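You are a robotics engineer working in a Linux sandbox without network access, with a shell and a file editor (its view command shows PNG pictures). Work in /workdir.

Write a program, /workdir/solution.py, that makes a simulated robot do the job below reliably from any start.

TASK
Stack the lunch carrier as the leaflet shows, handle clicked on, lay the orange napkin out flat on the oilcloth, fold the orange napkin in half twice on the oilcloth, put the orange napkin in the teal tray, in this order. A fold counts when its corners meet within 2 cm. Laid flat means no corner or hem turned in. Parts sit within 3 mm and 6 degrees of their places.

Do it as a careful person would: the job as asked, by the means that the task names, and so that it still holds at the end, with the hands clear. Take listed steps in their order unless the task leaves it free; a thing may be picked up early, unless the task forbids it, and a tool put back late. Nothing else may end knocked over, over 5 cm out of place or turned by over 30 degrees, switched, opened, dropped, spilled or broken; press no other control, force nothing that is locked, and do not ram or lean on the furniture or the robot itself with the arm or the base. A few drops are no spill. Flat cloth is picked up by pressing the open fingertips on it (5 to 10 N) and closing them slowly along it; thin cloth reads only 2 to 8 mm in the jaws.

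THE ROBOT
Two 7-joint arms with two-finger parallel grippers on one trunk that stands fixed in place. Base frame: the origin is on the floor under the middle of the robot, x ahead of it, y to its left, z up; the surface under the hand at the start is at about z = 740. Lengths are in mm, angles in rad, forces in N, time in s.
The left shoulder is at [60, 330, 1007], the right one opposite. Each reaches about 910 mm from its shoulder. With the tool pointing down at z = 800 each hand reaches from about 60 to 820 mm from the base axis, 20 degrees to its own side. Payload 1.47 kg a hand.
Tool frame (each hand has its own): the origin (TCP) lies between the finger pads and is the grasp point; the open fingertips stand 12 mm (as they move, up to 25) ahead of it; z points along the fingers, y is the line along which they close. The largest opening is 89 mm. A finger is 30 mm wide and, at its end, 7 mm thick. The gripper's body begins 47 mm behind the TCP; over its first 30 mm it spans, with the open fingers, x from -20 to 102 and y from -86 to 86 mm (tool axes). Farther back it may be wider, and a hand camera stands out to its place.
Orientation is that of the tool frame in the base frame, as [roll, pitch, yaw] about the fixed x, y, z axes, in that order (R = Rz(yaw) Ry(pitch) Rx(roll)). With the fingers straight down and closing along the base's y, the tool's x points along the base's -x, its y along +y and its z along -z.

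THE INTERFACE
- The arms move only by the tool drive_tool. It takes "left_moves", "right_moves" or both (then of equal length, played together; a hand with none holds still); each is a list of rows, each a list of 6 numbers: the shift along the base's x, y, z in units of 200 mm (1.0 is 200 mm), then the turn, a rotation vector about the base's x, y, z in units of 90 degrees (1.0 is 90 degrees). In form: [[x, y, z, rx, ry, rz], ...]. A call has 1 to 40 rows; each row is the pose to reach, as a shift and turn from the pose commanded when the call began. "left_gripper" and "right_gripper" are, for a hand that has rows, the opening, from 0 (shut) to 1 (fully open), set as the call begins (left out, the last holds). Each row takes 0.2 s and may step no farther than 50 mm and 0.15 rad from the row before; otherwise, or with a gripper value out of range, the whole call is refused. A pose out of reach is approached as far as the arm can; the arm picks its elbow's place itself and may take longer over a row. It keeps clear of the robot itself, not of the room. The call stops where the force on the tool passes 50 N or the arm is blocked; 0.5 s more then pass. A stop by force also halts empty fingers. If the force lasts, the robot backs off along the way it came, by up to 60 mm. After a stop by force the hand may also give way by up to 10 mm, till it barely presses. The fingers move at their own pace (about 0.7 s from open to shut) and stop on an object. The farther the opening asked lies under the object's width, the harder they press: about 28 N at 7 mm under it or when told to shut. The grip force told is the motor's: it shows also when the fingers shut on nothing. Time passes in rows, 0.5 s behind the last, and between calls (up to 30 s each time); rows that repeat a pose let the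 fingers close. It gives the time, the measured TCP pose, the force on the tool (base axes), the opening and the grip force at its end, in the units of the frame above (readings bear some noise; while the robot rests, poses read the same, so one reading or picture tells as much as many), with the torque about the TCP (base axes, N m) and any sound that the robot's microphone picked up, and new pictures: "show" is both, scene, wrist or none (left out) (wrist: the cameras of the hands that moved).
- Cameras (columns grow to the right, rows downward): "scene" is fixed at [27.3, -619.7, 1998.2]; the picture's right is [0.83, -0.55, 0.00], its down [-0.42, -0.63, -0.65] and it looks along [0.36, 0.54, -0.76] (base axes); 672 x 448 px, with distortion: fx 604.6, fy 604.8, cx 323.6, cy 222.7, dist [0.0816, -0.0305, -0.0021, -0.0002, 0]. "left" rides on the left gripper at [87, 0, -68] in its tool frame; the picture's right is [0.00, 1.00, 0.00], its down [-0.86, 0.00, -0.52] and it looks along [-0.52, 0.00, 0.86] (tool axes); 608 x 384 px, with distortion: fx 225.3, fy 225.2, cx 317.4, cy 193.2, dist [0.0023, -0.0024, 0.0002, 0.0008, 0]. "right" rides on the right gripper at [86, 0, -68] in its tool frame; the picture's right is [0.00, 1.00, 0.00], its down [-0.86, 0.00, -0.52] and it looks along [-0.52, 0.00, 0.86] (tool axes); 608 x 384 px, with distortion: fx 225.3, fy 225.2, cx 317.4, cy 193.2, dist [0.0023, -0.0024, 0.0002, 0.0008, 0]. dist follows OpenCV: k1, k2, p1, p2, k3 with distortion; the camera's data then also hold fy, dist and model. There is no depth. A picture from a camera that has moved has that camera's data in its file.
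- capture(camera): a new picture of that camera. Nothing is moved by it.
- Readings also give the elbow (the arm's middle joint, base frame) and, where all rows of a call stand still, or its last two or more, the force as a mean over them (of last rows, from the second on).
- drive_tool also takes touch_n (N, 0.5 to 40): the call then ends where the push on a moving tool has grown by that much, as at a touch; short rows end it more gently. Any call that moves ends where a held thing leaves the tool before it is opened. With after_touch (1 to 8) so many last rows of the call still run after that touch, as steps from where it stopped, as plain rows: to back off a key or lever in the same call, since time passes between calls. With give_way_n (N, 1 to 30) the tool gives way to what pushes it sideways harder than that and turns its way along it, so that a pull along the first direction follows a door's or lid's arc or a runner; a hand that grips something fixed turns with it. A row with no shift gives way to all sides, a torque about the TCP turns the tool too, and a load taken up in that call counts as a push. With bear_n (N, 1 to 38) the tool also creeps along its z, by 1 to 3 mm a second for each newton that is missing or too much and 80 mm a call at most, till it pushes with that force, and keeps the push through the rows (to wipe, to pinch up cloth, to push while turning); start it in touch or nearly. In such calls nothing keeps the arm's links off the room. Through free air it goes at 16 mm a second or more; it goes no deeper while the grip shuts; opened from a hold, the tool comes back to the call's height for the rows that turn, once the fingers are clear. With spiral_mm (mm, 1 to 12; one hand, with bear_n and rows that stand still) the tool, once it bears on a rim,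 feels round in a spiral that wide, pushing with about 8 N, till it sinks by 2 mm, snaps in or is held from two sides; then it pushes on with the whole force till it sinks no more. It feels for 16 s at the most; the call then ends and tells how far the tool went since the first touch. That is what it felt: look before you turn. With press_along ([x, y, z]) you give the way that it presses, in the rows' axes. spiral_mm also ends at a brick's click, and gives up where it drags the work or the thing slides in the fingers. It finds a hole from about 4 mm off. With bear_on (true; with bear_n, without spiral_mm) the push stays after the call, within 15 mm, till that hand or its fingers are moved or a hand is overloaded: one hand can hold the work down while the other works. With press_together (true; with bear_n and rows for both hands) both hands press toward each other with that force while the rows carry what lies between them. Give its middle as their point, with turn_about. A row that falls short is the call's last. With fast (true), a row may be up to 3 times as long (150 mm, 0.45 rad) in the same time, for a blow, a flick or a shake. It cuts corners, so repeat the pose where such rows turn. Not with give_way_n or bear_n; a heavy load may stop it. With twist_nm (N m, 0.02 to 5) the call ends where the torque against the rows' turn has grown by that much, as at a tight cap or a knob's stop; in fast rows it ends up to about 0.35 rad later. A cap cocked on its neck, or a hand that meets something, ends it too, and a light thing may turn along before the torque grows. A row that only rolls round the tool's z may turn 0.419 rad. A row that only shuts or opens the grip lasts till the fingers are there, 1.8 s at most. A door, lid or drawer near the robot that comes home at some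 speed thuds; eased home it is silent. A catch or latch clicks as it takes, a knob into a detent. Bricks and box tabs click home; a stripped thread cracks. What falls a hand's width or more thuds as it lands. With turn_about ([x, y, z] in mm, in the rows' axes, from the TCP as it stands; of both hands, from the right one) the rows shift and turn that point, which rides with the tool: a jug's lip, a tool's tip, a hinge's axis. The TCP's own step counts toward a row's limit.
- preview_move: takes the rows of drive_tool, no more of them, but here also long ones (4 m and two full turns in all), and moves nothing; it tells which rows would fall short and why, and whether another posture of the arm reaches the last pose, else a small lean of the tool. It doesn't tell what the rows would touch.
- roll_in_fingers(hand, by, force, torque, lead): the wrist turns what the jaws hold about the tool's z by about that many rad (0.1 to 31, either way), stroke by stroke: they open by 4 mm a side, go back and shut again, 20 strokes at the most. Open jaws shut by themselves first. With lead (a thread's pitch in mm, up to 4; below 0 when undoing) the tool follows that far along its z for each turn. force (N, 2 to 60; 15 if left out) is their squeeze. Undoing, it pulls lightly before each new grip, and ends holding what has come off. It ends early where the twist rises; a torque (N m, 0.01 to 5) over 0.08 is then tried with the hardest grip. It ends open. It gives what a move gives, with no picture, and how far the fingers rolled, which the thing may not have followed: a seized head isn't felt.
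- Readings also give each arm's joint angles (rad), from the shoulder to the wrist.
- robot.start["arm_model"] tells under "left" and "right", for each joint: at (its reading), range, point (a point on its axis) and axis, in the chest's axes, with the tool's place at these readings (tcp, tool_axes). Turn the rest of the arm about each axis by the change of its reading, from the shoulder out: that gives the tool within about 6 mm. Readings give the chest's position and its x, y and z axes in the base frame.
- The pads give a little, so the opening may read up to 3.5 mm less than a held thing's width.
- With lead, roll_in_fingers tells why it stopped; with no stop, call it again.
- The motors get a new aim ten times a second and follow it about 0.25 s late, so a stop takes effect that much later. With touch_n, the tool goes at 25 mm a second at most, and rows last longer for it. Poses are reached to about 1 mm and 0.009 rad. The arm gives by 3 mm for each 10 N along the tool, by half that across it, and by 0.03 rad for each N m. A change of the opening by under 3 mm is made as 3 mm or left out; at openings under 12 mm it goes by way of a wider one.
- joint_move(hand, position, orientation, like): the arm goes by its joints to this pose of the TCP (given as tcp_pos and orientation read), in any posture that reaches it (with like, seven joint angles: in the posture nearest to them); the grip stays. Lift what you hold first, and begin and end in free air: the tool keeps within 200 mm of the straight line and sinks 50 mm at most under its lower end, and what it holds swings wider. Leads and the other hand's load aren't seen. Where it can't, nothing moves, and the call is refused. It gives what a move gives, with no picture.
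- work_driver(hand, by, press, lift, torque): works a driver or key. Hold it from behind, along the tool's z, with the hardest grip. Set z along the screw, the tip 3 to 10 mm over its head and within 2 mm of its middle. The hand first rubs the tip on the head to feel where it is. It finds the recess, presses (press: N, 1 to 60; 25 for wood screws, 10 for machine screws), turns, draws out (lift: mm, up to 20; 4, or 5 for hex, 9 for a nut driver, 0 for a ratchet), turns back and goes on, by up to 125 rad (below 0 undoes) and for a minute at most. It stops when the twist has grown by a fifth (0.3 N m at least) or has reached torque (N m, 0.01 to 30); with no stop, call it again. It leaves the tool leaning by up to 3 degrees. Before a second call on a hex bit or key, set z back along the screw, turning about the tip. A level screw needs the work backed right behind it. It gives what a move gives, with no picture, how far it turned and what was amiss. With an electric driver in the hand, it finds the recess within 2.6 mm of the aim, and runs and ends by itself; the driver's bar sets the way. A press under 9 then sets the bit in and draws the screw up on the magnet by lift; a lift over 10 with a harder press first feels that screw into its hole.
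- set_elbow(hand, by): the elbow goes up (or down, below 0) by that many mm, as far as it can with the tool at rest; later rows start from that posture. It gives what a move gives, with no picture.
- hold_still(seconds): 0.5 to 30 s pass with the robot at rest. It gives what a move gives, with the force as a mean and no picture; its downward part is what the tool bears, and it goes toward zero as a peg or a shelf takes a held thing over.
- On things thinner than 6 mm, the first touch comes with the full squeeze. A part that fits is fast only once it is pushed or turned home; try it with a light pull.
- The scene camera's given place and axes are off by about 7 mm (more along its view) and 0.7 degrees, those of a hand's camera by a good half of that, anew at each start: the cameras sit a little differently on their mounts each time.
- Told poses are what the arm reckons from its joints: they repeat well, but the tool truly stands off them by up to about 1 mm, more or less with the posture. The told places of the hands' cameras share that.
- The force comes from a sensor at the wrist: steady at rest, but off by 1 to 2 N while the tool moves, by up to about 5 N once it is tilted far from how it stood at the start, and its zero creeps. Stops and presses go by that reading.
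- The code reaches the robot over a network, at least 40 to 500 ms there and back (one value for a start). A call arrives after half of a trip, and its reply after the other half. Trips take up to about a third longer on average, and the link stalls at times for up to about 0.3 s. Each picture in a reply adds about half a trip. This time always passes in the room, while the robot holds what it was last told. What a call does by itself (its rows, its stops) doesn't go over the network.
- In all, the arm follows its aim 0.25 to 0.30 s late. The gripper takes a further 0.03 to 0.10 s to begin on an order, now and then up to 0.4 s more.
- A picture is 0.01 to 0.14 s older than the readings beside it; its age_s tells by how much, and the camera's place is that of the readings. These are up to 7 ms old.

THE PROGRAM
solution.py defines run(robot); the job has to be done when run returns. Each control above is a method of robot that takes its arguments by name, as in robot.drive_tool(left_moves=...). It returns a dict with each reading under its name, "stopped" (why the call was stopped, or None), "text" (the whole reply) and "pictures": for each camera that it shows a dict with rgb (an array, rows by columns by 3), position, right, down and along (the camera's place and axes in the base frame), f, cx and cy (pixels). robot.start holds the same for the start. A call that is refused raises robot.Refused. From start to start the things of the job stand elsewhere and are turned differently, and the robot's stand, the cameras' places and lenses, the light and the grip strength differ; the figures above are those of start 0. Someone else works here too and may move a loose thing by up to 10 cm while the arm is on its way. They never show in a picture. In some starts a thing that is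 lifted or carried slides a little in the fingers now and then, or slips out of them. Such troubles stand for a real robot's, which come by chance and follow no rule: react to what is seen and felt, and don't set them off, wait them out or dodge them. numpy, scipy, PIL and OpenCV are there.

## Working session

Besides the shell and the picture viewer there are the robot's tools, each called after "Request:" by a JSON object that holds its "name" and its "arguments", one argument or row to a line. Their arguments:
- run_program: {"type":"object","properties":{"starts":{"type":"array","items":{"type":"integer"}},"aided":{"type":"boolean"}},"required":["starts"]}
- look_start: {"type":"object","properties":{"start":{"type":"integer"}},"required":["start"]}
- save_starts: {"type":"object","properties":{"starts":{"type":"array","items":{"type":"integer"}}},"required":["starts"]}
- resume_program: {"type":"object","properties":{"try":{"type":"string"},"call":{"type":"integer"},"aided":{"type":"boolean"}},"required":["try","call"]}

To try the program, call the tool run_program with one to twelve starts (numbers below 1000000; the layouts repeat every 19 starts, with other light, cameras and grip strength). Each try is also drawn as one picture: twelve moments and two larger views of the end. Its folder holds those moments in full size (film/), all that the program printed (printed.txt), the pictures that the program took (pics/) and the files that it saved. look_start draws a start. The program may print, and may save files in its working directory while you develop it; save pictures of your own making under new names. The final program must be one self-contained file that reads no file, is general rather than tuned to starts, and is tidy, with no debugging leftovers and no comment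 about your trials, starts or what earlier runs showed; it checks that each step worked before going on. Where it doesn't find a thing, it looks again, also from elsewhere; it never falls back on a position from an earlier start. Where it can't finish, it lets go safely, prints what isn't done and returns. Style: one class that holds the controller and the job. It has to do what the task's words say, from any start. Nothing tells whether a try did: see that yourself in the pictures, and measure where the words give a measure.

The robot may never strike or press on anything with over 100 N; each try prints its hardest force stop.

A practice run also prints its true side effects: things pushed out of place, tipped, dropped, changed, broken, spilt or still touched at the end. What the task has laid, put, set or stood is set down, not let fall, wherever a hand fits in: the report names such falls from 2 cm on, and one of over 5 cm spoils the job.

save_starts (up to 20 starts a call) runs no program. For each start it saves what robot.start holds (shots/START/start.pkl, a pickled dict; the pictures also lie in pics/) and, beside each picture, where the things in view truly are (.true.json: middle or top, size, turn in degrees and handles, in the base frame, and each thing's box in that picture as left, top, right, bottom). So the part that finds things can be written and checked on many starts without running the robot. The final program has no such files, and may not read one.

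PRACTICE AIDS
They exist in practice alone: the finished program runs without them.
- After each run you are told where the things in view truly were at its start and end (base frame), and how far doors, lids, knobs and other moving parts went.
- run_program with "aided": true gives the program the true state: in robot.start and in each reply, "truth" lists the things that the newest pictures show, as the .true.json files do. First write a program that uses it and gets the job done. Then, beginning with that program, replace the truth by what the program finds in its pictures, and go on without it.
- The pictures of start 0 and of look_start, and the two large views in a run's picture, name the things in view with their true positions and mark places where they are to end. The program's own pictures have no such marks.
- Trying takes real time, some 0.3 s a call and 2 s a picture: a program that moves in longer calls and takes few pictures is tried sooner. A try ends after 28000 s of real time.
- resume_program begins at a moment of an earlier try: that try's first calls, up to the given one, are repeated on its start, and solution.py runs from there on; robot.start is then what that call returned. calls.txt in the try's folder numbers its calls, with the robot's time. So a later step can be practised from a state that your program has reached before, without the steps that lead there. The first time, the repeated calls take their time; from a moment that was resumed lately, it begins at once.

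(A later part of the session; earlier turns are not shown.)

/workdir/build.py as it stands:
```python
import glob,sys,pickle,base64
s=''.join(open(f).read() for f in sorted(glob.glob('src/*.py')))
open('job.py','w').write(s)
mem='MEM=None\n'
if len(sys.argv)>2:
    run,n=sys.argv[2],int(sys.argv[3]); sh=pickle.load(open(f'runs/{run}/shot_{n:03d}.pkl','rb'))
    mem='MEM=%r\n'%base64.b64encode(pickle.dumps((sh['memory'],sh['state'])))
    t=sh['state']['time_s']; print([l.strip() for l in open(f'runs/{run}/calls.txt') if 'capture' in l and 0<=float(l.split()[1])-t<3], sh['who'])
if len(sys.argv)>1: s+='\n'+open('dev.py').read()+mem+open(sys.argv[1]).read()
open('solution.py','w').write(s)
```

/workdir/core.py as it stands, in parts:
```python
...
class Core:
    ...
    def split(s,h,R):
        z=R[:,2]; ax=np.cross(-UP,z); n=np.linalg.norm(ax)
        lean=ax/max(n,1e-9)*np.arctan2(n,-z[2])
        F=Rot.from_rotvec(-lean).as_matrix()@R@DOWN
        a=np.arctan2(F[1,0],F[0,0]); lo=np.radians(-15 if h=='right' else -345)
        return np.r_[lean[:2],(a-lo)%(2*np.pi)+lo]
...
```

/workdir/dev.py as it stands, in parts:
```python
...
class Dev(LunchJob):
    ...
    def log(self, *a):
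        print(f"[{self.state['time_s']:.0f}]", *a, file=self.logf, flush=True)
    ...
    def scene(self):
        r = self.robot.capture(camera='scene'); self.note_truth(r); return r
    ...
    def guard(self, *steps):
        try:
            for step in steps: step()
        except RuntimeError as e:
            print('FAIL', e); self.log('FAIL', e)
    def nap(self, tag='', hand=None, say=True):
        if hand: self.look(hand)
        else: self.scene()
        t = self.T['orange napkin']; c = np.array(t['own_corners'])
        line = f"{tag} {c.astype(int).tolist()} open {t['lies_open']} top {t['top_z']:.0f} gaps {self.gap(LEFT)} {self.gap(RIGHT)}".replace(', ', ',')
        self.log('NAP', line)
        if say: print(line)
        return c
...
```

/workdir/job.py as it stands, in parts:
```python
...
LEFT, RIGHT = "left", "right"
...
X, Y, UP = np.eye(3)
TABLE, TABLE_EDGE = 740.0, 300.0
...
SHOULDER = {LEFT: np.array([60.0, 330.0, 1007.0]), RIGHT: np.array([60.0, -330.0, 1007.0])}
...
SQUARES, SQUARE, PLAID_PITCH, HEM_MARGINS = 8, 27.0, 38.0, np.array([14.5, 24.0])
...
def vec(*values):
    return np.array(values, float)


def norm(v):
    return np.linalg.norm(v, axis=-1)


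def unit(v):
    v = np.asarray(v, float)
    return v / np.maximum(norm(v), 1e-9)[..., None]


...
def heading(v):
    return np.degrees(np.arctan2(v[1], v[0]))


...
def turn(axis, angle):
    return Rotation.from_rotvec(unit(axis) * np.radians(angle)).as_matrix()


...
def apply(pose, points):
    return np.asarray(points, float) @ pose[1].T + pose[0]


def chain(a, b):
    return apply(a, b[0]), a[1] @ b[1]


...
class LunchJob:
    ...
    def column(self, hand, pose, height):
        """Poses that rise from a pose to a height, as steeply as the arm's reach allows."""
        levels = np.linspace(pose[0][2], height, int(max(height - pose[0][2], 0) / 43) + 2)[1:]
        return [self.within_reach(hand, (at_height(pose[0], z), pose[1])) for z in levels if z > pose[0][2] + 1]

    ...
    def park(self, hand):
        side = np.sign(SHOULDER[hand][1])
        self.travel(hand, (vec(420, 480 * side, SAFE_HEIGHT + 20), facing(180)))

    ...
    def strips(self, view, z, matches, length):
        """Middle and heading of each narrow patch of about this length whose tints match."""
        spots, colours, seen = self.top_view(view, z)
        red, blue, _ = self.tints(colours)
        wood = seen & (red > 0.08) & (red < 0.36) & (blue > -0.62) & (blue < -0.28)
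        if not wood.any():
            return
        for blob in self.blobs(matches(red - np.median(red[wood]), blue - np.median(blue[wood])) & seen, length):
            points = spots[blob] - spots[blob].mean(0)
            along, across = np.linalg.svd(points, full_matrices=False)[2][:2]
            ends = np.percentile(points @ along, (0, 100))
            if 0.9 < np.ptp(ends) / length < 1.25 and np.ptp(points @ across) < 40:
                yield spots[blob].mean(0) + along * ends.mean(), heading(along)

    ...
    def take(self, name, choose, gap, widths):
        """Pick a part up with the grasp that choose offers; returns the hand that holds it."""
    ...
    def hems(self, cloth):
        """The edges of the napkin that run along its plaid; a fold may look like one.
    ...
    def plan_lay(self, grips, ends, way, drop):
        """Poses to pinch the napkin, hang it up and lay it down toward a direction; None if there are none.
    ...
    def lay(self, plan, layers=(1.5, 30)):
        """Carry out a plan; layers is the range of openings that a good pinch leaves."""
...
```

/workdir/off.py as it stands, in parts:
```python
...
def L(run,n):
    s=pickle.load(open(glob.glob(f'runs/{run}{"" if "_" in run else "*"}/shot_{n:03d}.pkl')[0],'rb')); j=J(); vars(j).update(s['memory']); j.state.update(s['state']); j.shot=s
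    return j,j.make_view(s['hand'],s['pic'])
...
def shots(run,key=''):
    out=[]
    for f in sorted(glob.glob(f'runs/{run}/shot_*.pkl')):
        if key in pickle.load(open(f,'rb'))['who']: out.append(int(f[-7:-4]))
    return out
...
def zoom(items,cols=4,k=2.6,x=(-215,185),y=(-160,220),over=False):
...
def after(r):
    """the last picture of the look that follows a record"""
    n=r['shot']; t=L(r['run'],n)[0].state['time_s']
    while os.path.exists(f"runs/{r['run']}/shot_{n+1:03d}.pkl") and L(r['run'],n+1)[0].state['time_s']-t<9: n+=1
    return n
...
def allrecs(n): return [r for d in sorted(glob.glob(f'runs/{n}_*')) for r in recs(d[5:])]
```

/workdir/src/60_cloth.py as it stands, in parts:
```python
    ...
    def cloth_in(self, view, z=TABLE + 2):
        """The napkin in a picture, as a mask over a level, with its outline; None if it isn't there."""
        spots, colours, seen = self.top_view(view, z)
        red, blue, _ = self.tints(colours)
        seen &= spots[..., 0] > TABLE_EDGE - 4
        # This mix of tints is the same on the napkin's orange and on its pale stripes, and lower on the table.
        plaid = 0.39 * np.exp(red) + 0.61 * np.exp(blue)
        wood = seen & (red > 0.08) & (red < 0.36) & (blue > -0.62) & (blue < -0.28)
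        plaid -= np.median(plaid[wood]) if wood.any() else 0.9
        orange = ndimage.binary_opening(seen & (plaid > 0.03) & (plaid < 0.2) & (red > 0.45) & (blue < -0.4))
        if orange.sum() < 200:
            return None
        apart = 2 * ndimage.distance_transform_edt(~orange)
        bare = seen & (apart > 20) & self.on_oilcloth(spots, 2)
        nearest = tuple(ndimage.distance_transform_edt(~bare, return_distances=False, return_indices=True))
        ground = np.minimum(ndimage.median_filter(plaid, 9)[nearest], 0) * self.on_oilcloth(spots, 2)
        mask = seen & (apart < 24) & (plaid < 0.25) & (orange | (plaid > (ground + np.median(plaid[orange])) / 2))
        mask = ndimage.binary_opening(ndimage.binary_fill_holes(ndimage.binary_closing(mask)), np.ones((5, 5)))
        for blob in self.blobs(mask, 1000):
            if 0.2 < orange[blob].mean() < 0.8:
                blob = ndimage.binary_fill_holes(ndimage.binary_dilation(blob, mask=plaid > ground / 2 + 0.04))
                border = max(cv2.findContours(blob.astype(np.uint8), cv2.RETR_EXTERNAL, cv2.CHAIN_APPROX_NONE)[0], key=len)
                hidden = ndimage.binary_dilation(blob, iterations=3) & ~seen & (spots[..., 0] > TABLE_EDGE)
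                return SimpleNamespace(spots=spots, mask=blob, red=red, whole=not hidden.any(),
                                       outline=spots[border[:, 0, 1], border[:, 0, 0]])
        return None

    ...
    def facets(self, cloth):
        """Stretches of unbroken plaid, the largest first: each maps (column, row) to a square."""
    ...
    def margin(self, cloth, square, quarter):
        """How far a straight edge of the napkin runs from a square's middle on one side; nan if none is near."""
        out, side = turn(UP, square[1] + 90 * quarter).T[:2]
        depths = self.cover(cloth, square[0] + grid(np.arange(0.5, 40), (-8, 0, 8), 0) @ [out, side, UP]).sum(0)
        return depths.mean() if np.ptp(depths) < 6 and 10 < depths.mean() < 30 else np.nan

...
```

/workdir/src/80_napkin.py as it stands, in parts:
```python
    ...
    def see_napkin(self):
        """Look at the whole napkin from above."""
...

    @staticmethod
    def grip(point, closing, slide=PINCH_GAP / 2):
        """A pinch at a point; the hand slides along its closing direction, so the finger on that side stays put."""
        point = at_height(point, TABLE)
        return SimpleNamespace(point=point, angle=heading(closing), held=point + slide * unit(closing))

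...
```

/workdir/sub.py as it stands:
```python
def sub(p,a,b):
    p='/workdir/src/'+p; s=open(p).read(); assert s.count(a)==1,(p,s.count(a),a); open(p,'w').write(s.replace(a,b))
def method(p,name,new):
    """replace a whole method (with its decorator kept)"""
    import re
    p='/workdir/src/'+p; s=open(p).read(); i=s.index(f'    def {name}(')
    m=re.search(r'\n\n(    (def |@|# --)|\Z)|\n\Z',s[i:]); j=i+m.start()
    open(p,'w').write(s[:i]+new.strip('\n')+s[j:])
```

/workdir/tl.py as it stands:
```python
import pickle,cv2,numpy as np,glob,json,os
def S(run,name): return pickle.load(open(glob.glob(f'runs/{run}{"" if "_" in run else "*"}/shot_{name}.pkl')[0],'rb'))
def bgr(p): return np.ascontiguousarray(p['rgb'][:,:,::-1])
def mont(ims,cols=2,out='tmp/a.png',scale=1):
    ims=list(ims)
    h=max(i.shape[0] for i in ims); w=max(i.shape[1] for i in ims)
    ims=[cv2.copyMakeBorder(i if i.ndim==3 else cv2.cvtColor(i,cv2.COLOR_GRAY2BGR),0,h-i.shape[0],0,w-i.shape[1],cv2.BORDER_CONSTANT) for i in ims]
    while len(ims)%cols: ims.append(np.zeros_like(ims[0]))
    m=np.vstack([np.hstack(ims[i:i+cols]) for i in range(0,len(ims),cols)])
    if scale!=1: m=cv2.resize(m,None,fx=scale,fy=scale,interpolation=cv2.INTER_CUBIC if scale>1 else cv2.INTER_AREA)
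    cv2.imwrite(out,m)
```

View /workdir/tmp/a.png

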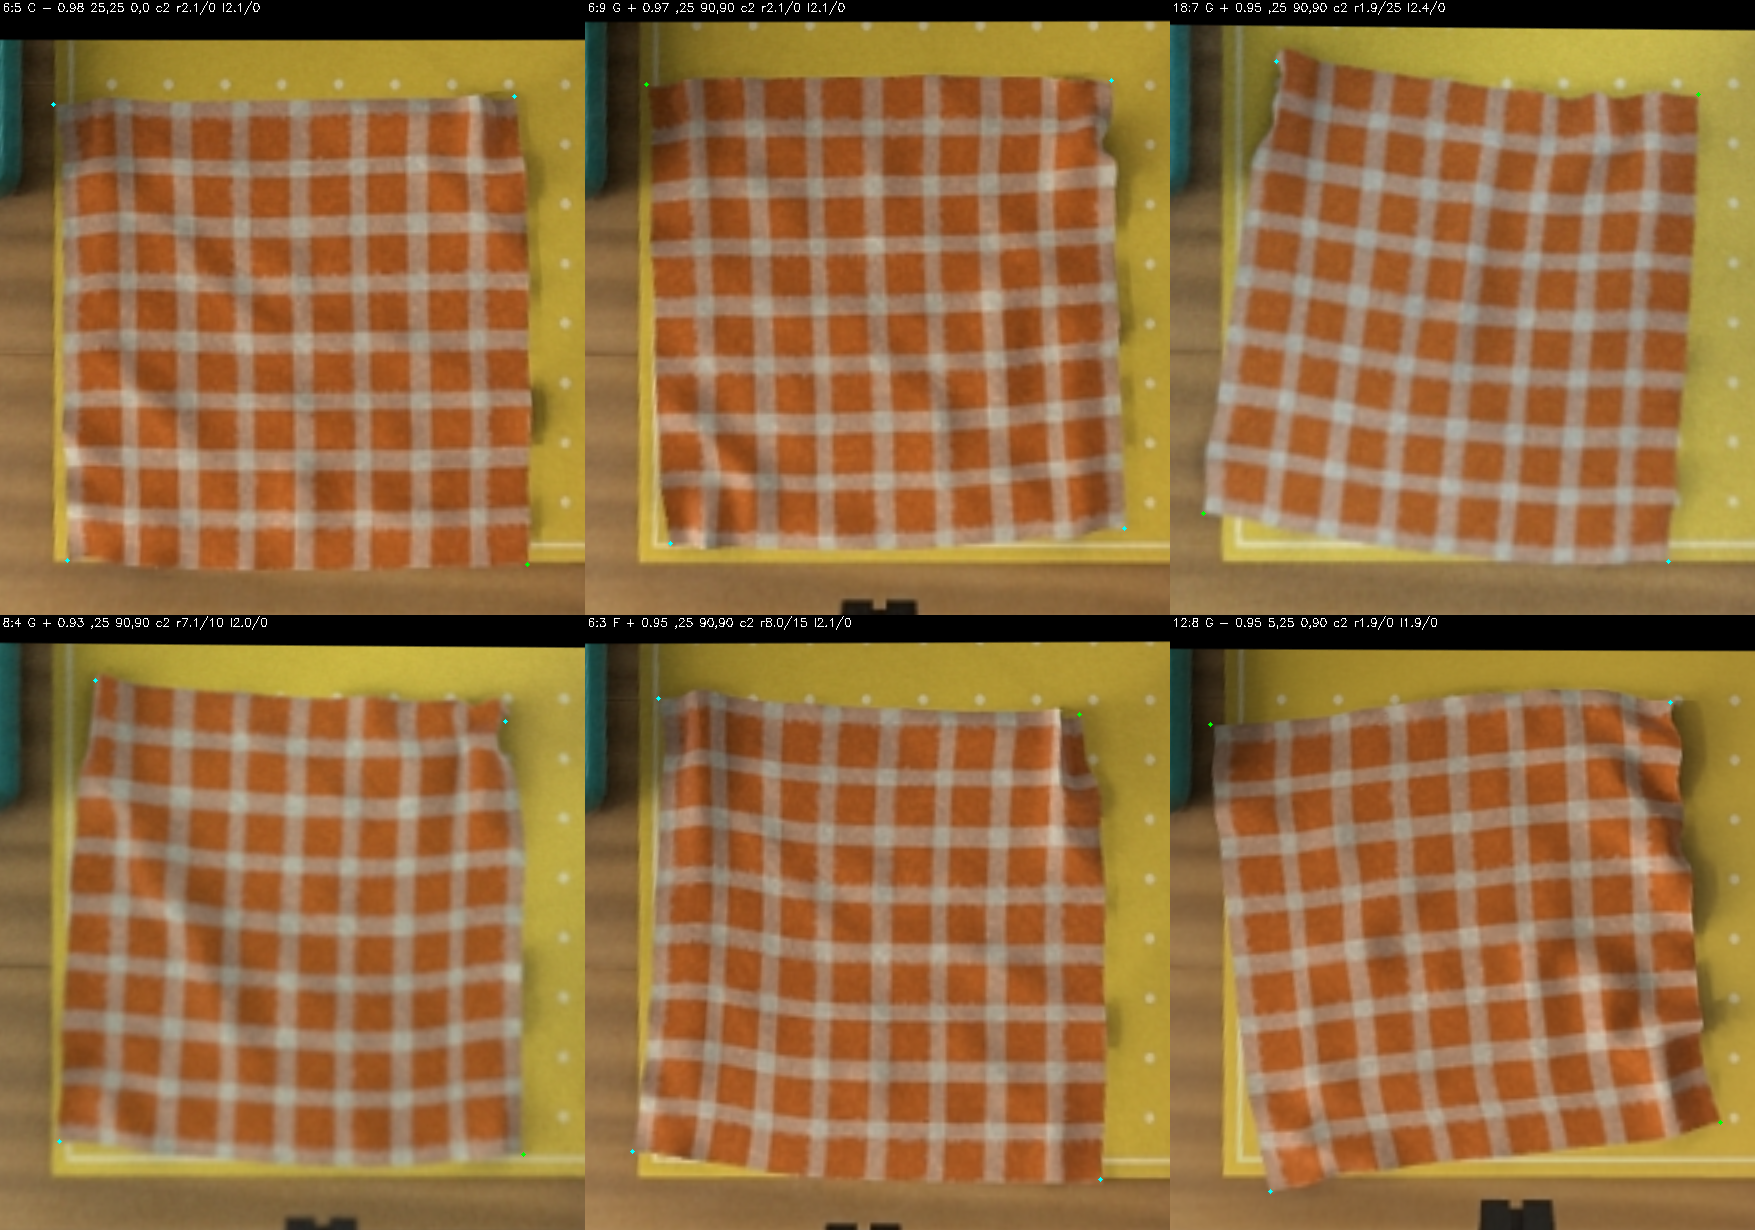

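```bash
cd /workdir; python - <<'E'
from sub import *
sub('60_cloth.py','''        plaid -= np.median(plaid[wood]) if wood.any() else 0.9
        orange = ndimage.binary_opening(seen & (plaid > 0.03) & (plaid < 0.2) & (red > 0.45) & (blue < -0.4))
''','''        if not wood.any():
            return None
        plaid -= np.median(plaid[wood])
        orange = ndimage.binary_opening(seen & (plaid > 0.03) & (plaid < 0.2) & (red > np.median(red[wood]) + 0.21))
''')
sub('60_cloth.py','if 0.2 < orange[blob].mean() < 0.8:','if 0.12 < orange[blob].mean() < 0.8:')
s=open('src/60_cloth.py').read()
s+='''
    def sheet(self, cloth):
        """The middles of all squares as an array if the whole plaid shows, else None.

        With it come the margins of the outer squares, side by side: those of the last and first row and column.
        """
        facet = next(iter(self.facets(cloth)), {})
        if len(facet) != SQUARES ** 2 or (np.ptp(list(facet), axis=0) != SQUARES - 1).any():
            return None
        keys = np.array(sorted(facet)).reshape(SQUARES, SQUARES, 2)
        middles = np.array([[facet[tuple(key)][0] for key in row] for row in keys])
        sides = keys[-1], keys[:, -1], keys[0], keys[:, 0]
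        return SimpleNamespace(middles=middles, margins=np.array(
            [[self.margin(cloth, facet[tuple(key)], quarter) for key in side] for quarter, side in enumerate(sides)]))
'''
open('src/60_cloth.py','w').write(s)
E
python - <<'E'
from off import *
np.set_printoptions(precision=0)
j,v=L('028_start10',8); c=j.cloth_in(v); print(c and c.mask.sum()*4)
for r in allrecs('028'):
    if r['open']>0.9:
        j,v=L(r['run'],after(r)); c=j.cloth_in(v); s=j.sheet(c)
        print(r['run'],r['tag'],r['open'],after(r),len(j.facets(c)[0]),c.mask.sum()*4, s and str(s.margins).replace('\n','').replace('.',''))
E
```

```text
18980
028_start0 4 B - 0.92 14 63 89508 None
028_start12 3 C + 0.94 14 62 92652 None
028_start12 6 C + 0.92 17 63 90744 None
028_start12 8 G - 0.95 20 64 93140 [[21 23 24 26 26 25 24 25] [23 23 26 23 24 25 26 27] [13 13 12 13 13 12 13 14] [13 12 16 14 15 13 14 13]]
028_start12 9 E + 0.94 22 62 93204 None
028_start13 10 F + 0.91 20 62 90680 None
028_start17 10 C - 0.92 22 62 91364 None
028_start18 7 G + 0.95 18 64 93908 [[13 12 13 15 14 13 14 13] [26 26 25 24 26 23 17 16] [24 26 26 25 24 26 24 24] [13 15 14 14 13 13 11 13]]
028_start18 10 C + 0.94 22 61 91828 None
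028_start18 11 F - 0.91 23 63 89576 None
028_start3 10 G - 0.92 21 60 91172 None
028_start6 3 F + 0.95 14 63 93020 None
028_start6 4 E + 0.94 16 64 91056 [[nan 25 24 25 25 27 24 24] [24 23 23 22 23 23 23 22] [13 13 13 12 13 13 14 14] [14 14 15 13 14 13 13 nan]]
028_start6 5 C - 0.98 18 64 95612 [[25 24 24 25 25 25 24 24] [23 22 24 23 22 22 21 22] [14 13 13 14 14 14 14 14] [14 14 15 14 15 14 14 12]]
028_start6 6 D - 0.97 19 64 94244 [[26 24 24 25 26 25 23 23] [23 23 24 23 22 22 22 23] [10 15 13 13 13 15 14 13] [11 13 15 13 14 13 15 12]]
028_start6 8 C - 0.95 22 64 93308 [[12 12 13 15 14 13 14 13] [24 nan 24 25 24 23 24 25] [26 25 25 23 22 20 19 18] [15 13 13 13 13 13 16 13]]
028_start6 9 G + 0.97 24 64 95244 [[13 14 13 14 14 13 14 14] [12 15 16 13 13 13 12 11] [24 24 26 23 23 23 23 26] [24 24 24 26 25 27 21 24]]
028_start8 4 G + 0.93 14 63 91976 None
028_start8 6 F + 0.92 16 63 91608 None
```

```bash
cd /workdir; python - <<'E'
from sub import *
s=open('src/80_napkin.py').read()
a=s.index('    @staticmethod\n    def hem_middle')
s=s[:a]+'''    def plan_fold(self, ends, middle, way):
        """Plan to lift the napkin by the ends of a line and to lay it down double, with that line at a place."""
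        for right, left in sorted((ends, ends[::-1]), key=lambda pair: norm(pair[0] - SHOULDER[RIGHT])):
            along, side = unit(left - right), abs(np.cross(way, UP))
            grips = {hand: self.grip(point, np.cross(UP, along), 0)
                     for hand, point in ((RIGHT, right + 22 * along), (LEFT, left - 22 * along))}
            half = (norm(left - right) / 2 - 23) * side
            plan = self.plan_lay(grips, {RIGHT: middle - half, LEFT: middle + half}, way, 140)
            if plan:
                return plan
        raise RuntimeError("the hands can't get at the fold")

    def first_fold_line(self, sheet):
        """The middles of the napkin's right and left hems."""
        lines = []
        for axis in (0, 1):
            margins = np.nanmedian(sheet.margins, 1)
            share = 0.5 + np.sign(margins[axis] - margins[axis + 2]) * np.ptp(HEM_MARGINS) / 2 / PLAID_PITCH
            line = (1 - share) * sheet.middles.take(3, axis) + share * sheet.middles.take(4, axis)
            lines.append([line[0] + margins[3 - axis] * unit(line[0] - line[2]), line[-1] + margins[1 - axis] * unit(line[-1] - line[-3])])
        return max(lines, key=lambda ends: abs(ends[0] - ends[1])[1])

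    @staticmethod
    def corners(cloth):
        """The corners of the four-sided figure that fits the napkin's outline, anticlockwise."""
        points = cloth.outline[:, :2]
        corners = cv2.boxPoints(cv2.minAreaRect(points.astype(np.float32)))
        for _ in range(3):
            lines = []
            for a, b in zip(corners, np.roll(corners, -1, 0)):
                along, across = ((points - a) @ turn(UP, heading(b - a))[:2, :2]).T
                own = points[(abs(along / norm(b - a) - 0.5) < 0.42) & (abs(across) < 30)]
                vx, vy, x, y = cv2.fitLine(own.astype(np.float32), cv2.DIST_HUBER, 0, 0.01, 0.01).ravel()
                lines.append((-vy, vx, vy * x - vx * y))
            crossings = np.cross(np.roll(lines, 1, 0), lines)
            corners = crossings[:, :2] / crossings[:, 2:]
        return np.column_stack([corners, np.full(4, TABLE)])

    def second_fold_line(self, cloth):
        corners = self.corners(cloth)
        middles = (corners + np.roll(corners, -1, 0)) / 2
        return min((middles[::2], middles[1::2]), key=lambda ends: norm(ends[0] - ends[1]))
'''
open('src/80_napkin.py','w').write(s)
E
cat >> dev.py <<'E'
    def gaps_between(self, tag):
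        self.scene(); t = self.T['orange napkin']; c = np.array(t['own_corners'])
        d = sorted(int(norm(a - b)) for a, b in combinations(c, 2))
        line = f"{tag} {self.note} d {d} top {t['top_z']:.0f} open {t['lies_open']} {(c - self.oilcloth[0]).astype(int).tolist()}".replace(', ', ',')
        self.log('FOLD', line); self.note = ''; return line
E
cat > exp.py <<'E'
def run(robot):
    j=Dev(robot); j.ironing=0; j.landing=((-20,16),(0,5)); O=j.oilcloth[0]
    def main():
        c=j.see_napkin(); ends=j.first_fold_line(j.sheet(c)); print(np.array(ends)); j.nap('flat'); j.note=''
        plan=j.plan_fold(ends,O+(20,10,0),X); j.park(LEFT); j.lay(plan); print(j.gaps_between('f1'))
        j.napkin=O+(-50,10,0); c=j.see_napkin(); ends=j.second_fold_line(c); print(j.corners(c)-O)
        plan=j.plan_fold(ends,O+(-60,-70,0),-Y); j.park(LEFT); j.lay(plan); print(j.gaps_between('f2'))
        j.napkin=O+(-60,0,0); c=j.see_napkin()
    j.guard(main)
E
python build.py exp.py 028_start6 18
```

```text
['188 311.9 s capture'] see_napkin/look_down/look_at
```

Request:
{"name": "resume_program", "arguments": {
  "try": "028_start6",
  "call": 188,
  "aided": true
}}

```text
start 6: the program ran to its end; ended at 406 s after 51 calls; force stops 0; side effects: none; picture: runs/029_start6/film.png
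truly, at the start (base frame, mm): lunch carrier middle [548.0, -13.0, 835.0], turned -88.0 degrees; red lunch pot middle [391.0, -13.0, 767.0], turned -91.0 degrees; yellow lunch pot middle [700.0, -21.0, 767.0], turned -85.0 degrees; carrier lid middle [385.0, -178.0, 754.0], turned -93.0 degrees; lunch spoon middle [677.0, -214.0, 746.0], turned 94.0 degrees; carrier handle middle [663.0, -146.0, 755.0], turned 8.0 degrees; orange napkin middle [472.0, 577.0, 762.0], its own corners [[507.0, 579.0, 741.0], [477.0, 460.0, 741.0], [522.0, 566.0, 766.0], [403.0, 708.0, 754.0]], 20% lying open; oilcloth top [540.0, 270.0, 740.0], turned -90.0 degrees; lunch tray top [690.0, 590.0, 744.0], turned -90.0 degrees; red stave middle [568.0, -317.0, 814.0], turned -90.0 degrees; blue stave middle [614.0, -317.0, 814.0], turned -90.0 degrees
truly, at the end (base frame, mm): lunch carrier middle [548.0, -13.0, 835.0], turned -88.0 degrees; red lunch pot middle [391.0, -13.0, 767.0], turned -91.0 degrees; yellow lunch pot middle [700.0, -21.0, 767.0], turned -85.0 degrees; carrier lid middle [385.0, -178.0, 754.0], turned -93.0 degrees; lunch spoon middle [677.0, -214.0, 746.0], turned 94.0 degrees; carrier handle middle [663.0, -146.0, 755.0], turned 8.0 degrees; orange napkin middle [488.0, 285.0, 743.0], its own corners [[422.0, 443.0, 741.0], [415.0, 435.0, 744.0], [408.0, 135.0, 741.0], [412.0, 135.0, 741.0]], 49% lying open; oilcloth top [540.0, 270.0, 740.0], turned -90.0 degrees; lunch tray top [690.0, 590.0, 744.0], turned -90.0 degrees; teal tray middle [690.0, 590.0, 755.0], turned -90.0 degrees
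[[493.3 143.7 742. ]
 [492.8 451.4 742. ]]
flat [[645,459,742],[341,450,743],[338,143,741],[650,152,743]] open 0.98 top 750 gaps 0.0 44.7
f1  r2.1/0 l2.1/0 d [4,11,308,311,316,319] top 756 open 0.5 [[-111,176,1],[-118,168,4],[-121,-142,1],[-118,-139,1]]
[[-123.4  171.6    0. ]
 [-123.4 -141.3    0. ]
 [  34.6 -144.8    0. ]
 [  29.9  167.8    0. ]]
FAIL the left hand didn't get a good hold of the napkin
```

```bash
cd /workdir; J=1 ./lg 029_start6 360 | cut -c1-200; python -c "
from off import *
ns=shots('029_start6'); print(ns); zoom([('029_start6',ns[-1])],k=4)"
```

```text
[361] park/travel r 19 [419.7 -480. 1024. ] F [0.3 -0.4 0.3] gap 44.3 j [-0.4 -0.3 0. 2.2 0. 1.3 -0.4]
[366] look_at/travel l 20 [399.3 280.2 1075.2] F [0. 0.3 0. ] gap 0.0 j [0.3 -0.7 -0.1 2.4 -0.1 1.1 0.3]
[366] LOOK 002 left see_napkin/look_down/look_at
[373] park/travel l 7 [419. 480.6 1025.5] F [0. 0.2 -0.2] gap 0.0 j [0.2 -0.4 -0.5 2.2 -0.2 1.3 -0.2]
[378] pinch/travel r 23 [443.2 284.3 865.7] F [0.3 -0.3 0.4] gap 39.3 j [0.8 1.1 0.7 0.8 -0.8 1.4 1.3]
[380] pinch/pinch r 5 [443.4 284.8 787.6] F [0.4 -0.4 -0.1] gap 39.3 j [0.8 1.2 0.7 0.9 -0.8 1.2 1.4]
[382] pinch/pinch r 3 [443.4 285. 767.7] F [0.6 -0.3 1.3] gap 39.7 {'touch_n': 3} STOP the force on the tool changed by as much as was asked; the j [0.8 1.2 0.6 0.9 -0.8 1.2 1.4]
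[383] rub/rub r 2 [443.5 284.9 767.5] F [-0.1 0. 4. ] gap 39.7 {'bear_n': 6, 'press_along': [0, 0, -1]} j [0.8 1.2 0.6 0.9 -0.8 1.2 1.4]
[384] rub/rub r 2 [443.6 286.8 768.1] F [0.4 0.4 5.8] gap 27.3 {'bear_n': 6, 'press_along': [0, 0, -1]} j [0.8 1.2 0.6 0.9 -0.8 1.2 1.4]
[386] rub/rub r 2 [443.8 286.4 768.3] F [0. 0.2 6.7] gap 14.7 {'bear_n': 6, 'press_along': [0, 0, -1]} j [0.8 1.2 0.6 0.9 -0.8 1.2 1.4]
[392] rub/rub r 2 [444.4 286. 767.9] F [-0.3 -1.1 6.6] gap 3.6 {'bear_n': 6, 'press_along': [0, 0, -1]} j [0.8 1.2 0.6 0.9 -0.8 1.2 1.4]
[395] pinch/travel l 12 [545.1 282. 867.7] F [0. 0.2 -0.2] gap 39.9 j [0.4 0.5 -0.3 1.7 0.1 1.3 -0. ]
[396] pinch/pinch l 6 [544.7 282.1 789.7] F [-0.1 0.2 -0.1] gap 39.9 j [0.4 0.6 -0.3 1.8 0.2 1.2 -0.1]
[398] pinch/pinch l 4 [545.2 281.8 781. ] F [-0.2 0.3 0.7] gap 39.9 {'touch_n': 3} STOP the force on the tool changed by as much as was asked (hand j [0.4 0.6 -0.3 1.8 0.2 1.2 -0.1]
[399] rub/rub l 2 [546.2 281.7 780.3] F [0.8 0. 5.2] gap 39.9 {'bear_n': 6, 'press_along': [0, 0, -1]} j [0.4 0.6 -0.3 1.8 0.2 1.2 -0.1]
[400] rub/rub l 2 [546.4 281.7 780. ] F [0.9 0. 6.2] gap 27.9 {'bear_n': 6, 'press_along': [0, 0, -1]} j [0.4 0.6 -0.3 1.8 0.2 1.2 -0.1]
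[401] rub/rub l 2 [546.2 281.7 780. ] F [0.3 0.1 5.6] gap 16.0 {'bear_n': 6, 'press_along': [0, 0, -1]} j [0.4 0.6 -0.3 1.8 0.2 1.2 -0.1]
[402] rub/rub l 2 [546.4 281.7 780.1] F [0.8 0. 5.4] gap 0.0 {'bear_n': 6, 'press_along': [0, 0, -1]} j [0.4 0.6 -0.3 1.8 0.2 1.2 -0.1]
[404] lay/release l 2 [546.7 281.8 780.3] F [0.7 0. 0.5] gap 43.7 j [0.4 0.6 -0.3 1.8 0.2 1.2 -0.1]
[404] lay/release r 2 [444.3 286.2 767.6] F [0. -0.2 -0.4] gap 44.1 j [0.8 1.2 0.6 0.8 -0.8 1.2 1.4]
[406] lay/release l 4 [545.4 283. 898.8] F [-0.6 0.2 3.7] gap 43.7 j [0.4 0.4 -0.3 1.7 0.1 1.4 -0. ]
[406] lay/release r 4 [444.3 285.5 885.6] F [1.1 -0.3 -4.1] gap 44.1 j [0.8 1.1 0.6 0.7 -0.7 1.4 1.3]
[406] FAIL the left hand didn't get a good hold of the napkin
[0, 1, 2]
```

View /workdir/tmp/a.png

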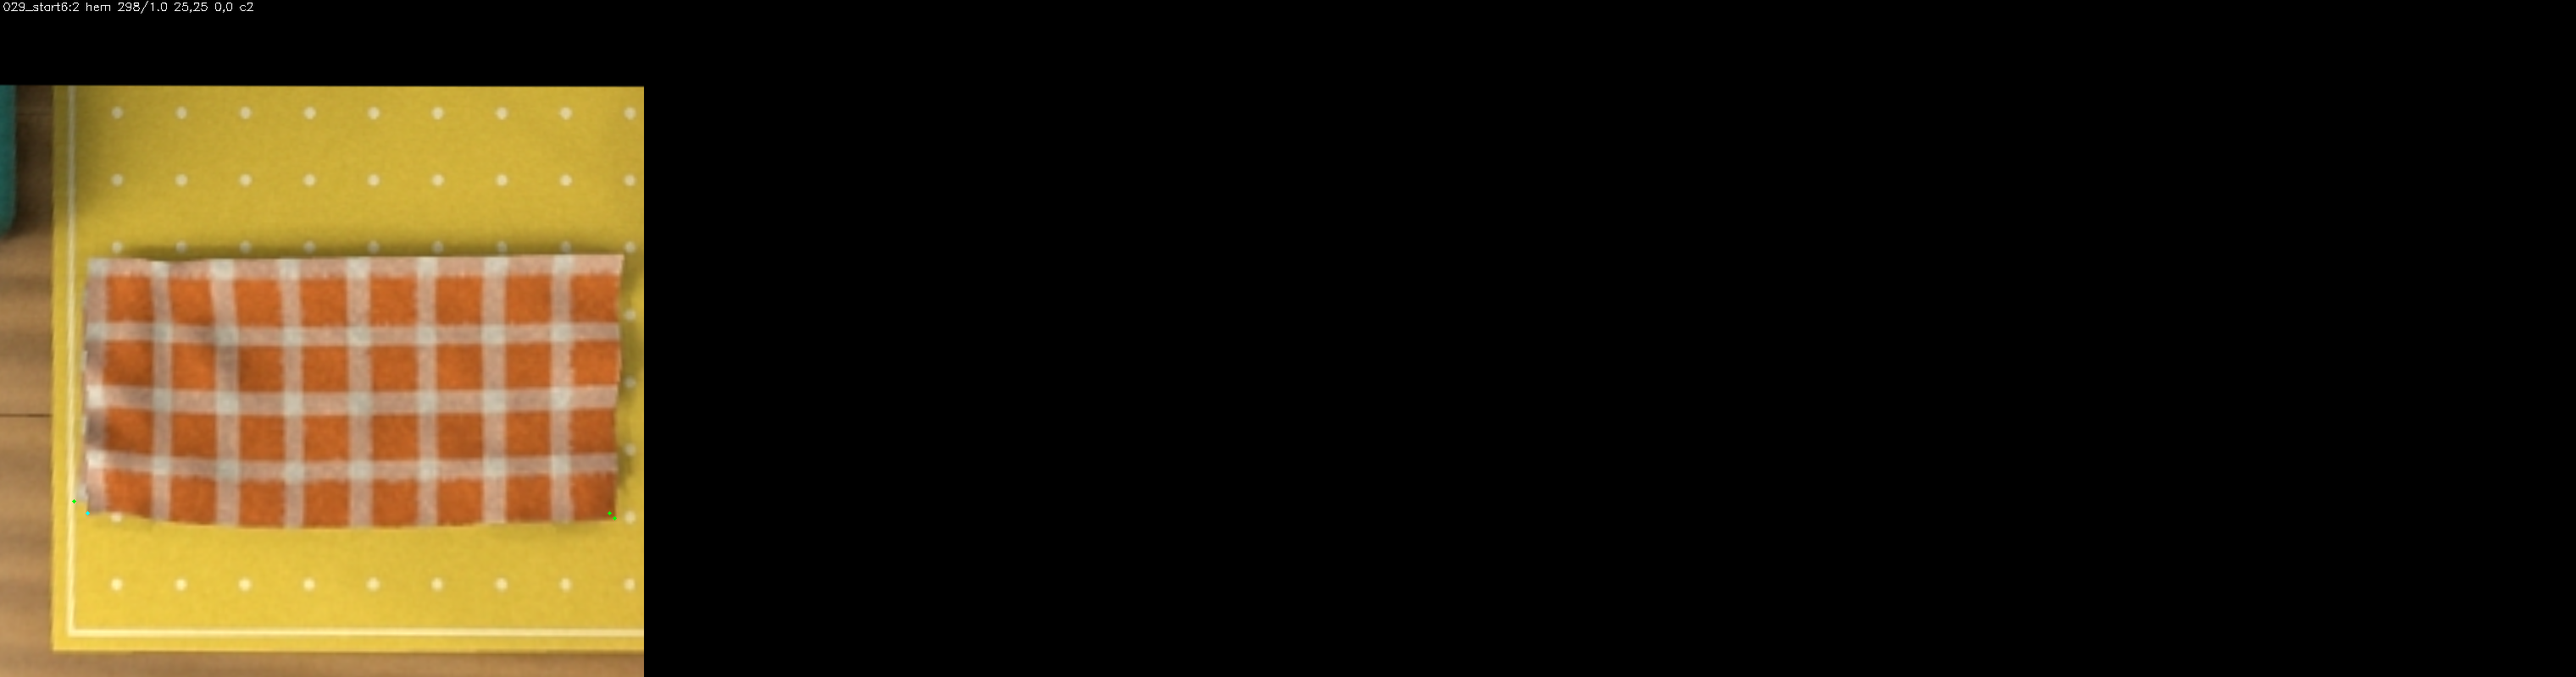

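```bash
cd /workdir; cat > t5.py <<'E'
from off import *
import re
st=pickle.load(open('shots/0/start.pkl','rb')); M=st['arm_model']
for h in (LEFT,):
    for q in M[h]['joints'] if 'joints' in M[h] else M[h]: print(q)
    print({k:v for k,v in M[h].items() if k!='joints'})
def fk(h,a):
    js=M[h]['joints']; T=(np.zeros(3),np.eye(3)); pts=[]
    for q,x in zip(js,a):
        p=vec(*q['point']); pts.append(apply(T,p)); R=turn(vec(*q['axis']),np.degrees(x-q['at'])); T=chain(T,(p-R@p,R))
    return np.array(pts+[apply(T,vec(*M[h]['tcp']))])+(0,0,1007)
out={LEFT:[],RIGHT:[]}
for f in glob.glob('runs/028_*/log.txt'):
    for l in open(f):
        m=re.match(r'\[\d+\] (spread/lay|rub/rub) ([lr]) .* j \[(.*)\]',l)
        if m:
            h=LEFT if m[2]=='l' else RIGHT; P=fk(h,[float(x) for x in m[3].split()]); S=SHOULDER[h]; E,W=P[3],P[5]
            u=unit(W-S); e=(E-S)-((E-S)@u)*u; up=unit(UP-u[2]*u)
            out[h].append((np.degrees(np.arctan2(e@np.cross(up,u),e@up)),norm(e),norm(E-S),norm(W-E),norm(W-S)))
for h in out: print(h); print(np.percentile(out[h],[1,10,25,50,75,90,99],axis=0).round())
E
python t5.py
```

```text
at
range
point
axis
slides
tcp
tool_axes
{'at': [-1.23622, -0.26721, 0.8498, 2.0464, 0.20857, 1.2781, 2.67629], 'range': [[-3.05433, 3.05433], [-2.02458, 2.05949], [-3.05433, 3.05433], [-0.05236, 3.15905], [-3.05433, 3.05433], [-1.65806, 3.10669], [-3.05433, 3.05433]], 'point': [[60.0, 330.0, 0.0], [60.0, 330.0, 0.0], [34.6, 257.0, 282.6], [82.8, 275.6, 291.8], [402.8, 418.1, 266.2], [402.8, 418.1, 266.2], [470.9, 452.2, 169.3]], 'axis': [[0.0, 0.0, -1.0], [-0.9445, 0.3285, 0.0], [0.0867, 0.2493, -0.9645], [-0.3855, 0.9011, 0.1983], [-0.8563, -0.4295, 0.2868], [-0.4483, 0.8939, 0.0], [-0.0017, -0.0008, 1.0]], 'slides': [False, False, False, False, False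, False, False], 'tcp': [471.1, 452.3, 19.5], 'tool_axes': [[-1.0, 0.0004, -0.0017], [0.0004, 1.0, 0.0008], [0.0017, 0.0008, -1.0]]}Traceback (most recent call last):
  File "/workdir/t5.py", line 17, in <module>
    h=LEFT if m[2]=='l' else RIGHT; P=fk(h,[float(x) for x in m[3].split()]); S=SHOULDER[h]; E,W=P[3],P[5]
                                      ~~^^^^^^^^^^^^^^^^^^^^^^^^^^^^^^^^^^^^
  File "/workdir/t5.py", line 8, in fk
    js=M[h]['joints']; T=(np.zeros(3),np.eye(3)); pts=[]
       ~~~~^^^^^^^^^^
KeyError: 'joints'
```

```bash
cd /workdir; python - <<'E'
s=open('t5.py').read()
s=s.replace("js=M[h]['joints'];","js=[dict(point=p,axis=a,at=t) for p,a,t in zip(M[h]['point'],M[h]['axis'],M[h]['at'])];")
a=s.index('for h in (LEFT,)'); b=s.index('def fk'); s=s[:a]+s[b:]
open('t5.py','w').write(s)
E
python t5.py; ls runs/029_start6 runs/029_start6/film | head -40
```

```text
left
[[-37.  64. 298. 351. 240.]
 [-13. 182. 298. 351. 269.]
 [ -6. 207. 298. 351. 298.]
 [ -0. 260. 298. 351. 380.]
 [  3. 284. 298. 351. 497.]
 [ 25. 289. 298. 351. 536.]
 [ 74. 294. 298. 351. 636.]]
right
[[-75.   0. 298. 351. 476.]
 [-37.  48. 298. 351. 518.]
 [-19.  64. 298. 351. 554.]
 [ 25. 140. 298. 351. 585.]
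 [ 51. 168. 298. 351. 636.]
 [ 76. 195. 298. 351. 642.]
 [ 90. 219. 298. 351. 649.]]
runs/029_start6:
calls.txt
film
film.png
log.txt
pics
printed.txt
shot_000.pkl
shot_001.pkl
shot_002.pkl
solution.py

runs/029_start6/film:
00_0s.png
01_26s.png
02_52s.png
03_72s.png
04_96s.png
05_127s.png
06_160s.png
07_199s.png
08_252s.png
09_296s.png
10_354s.png
11_406s.png
```

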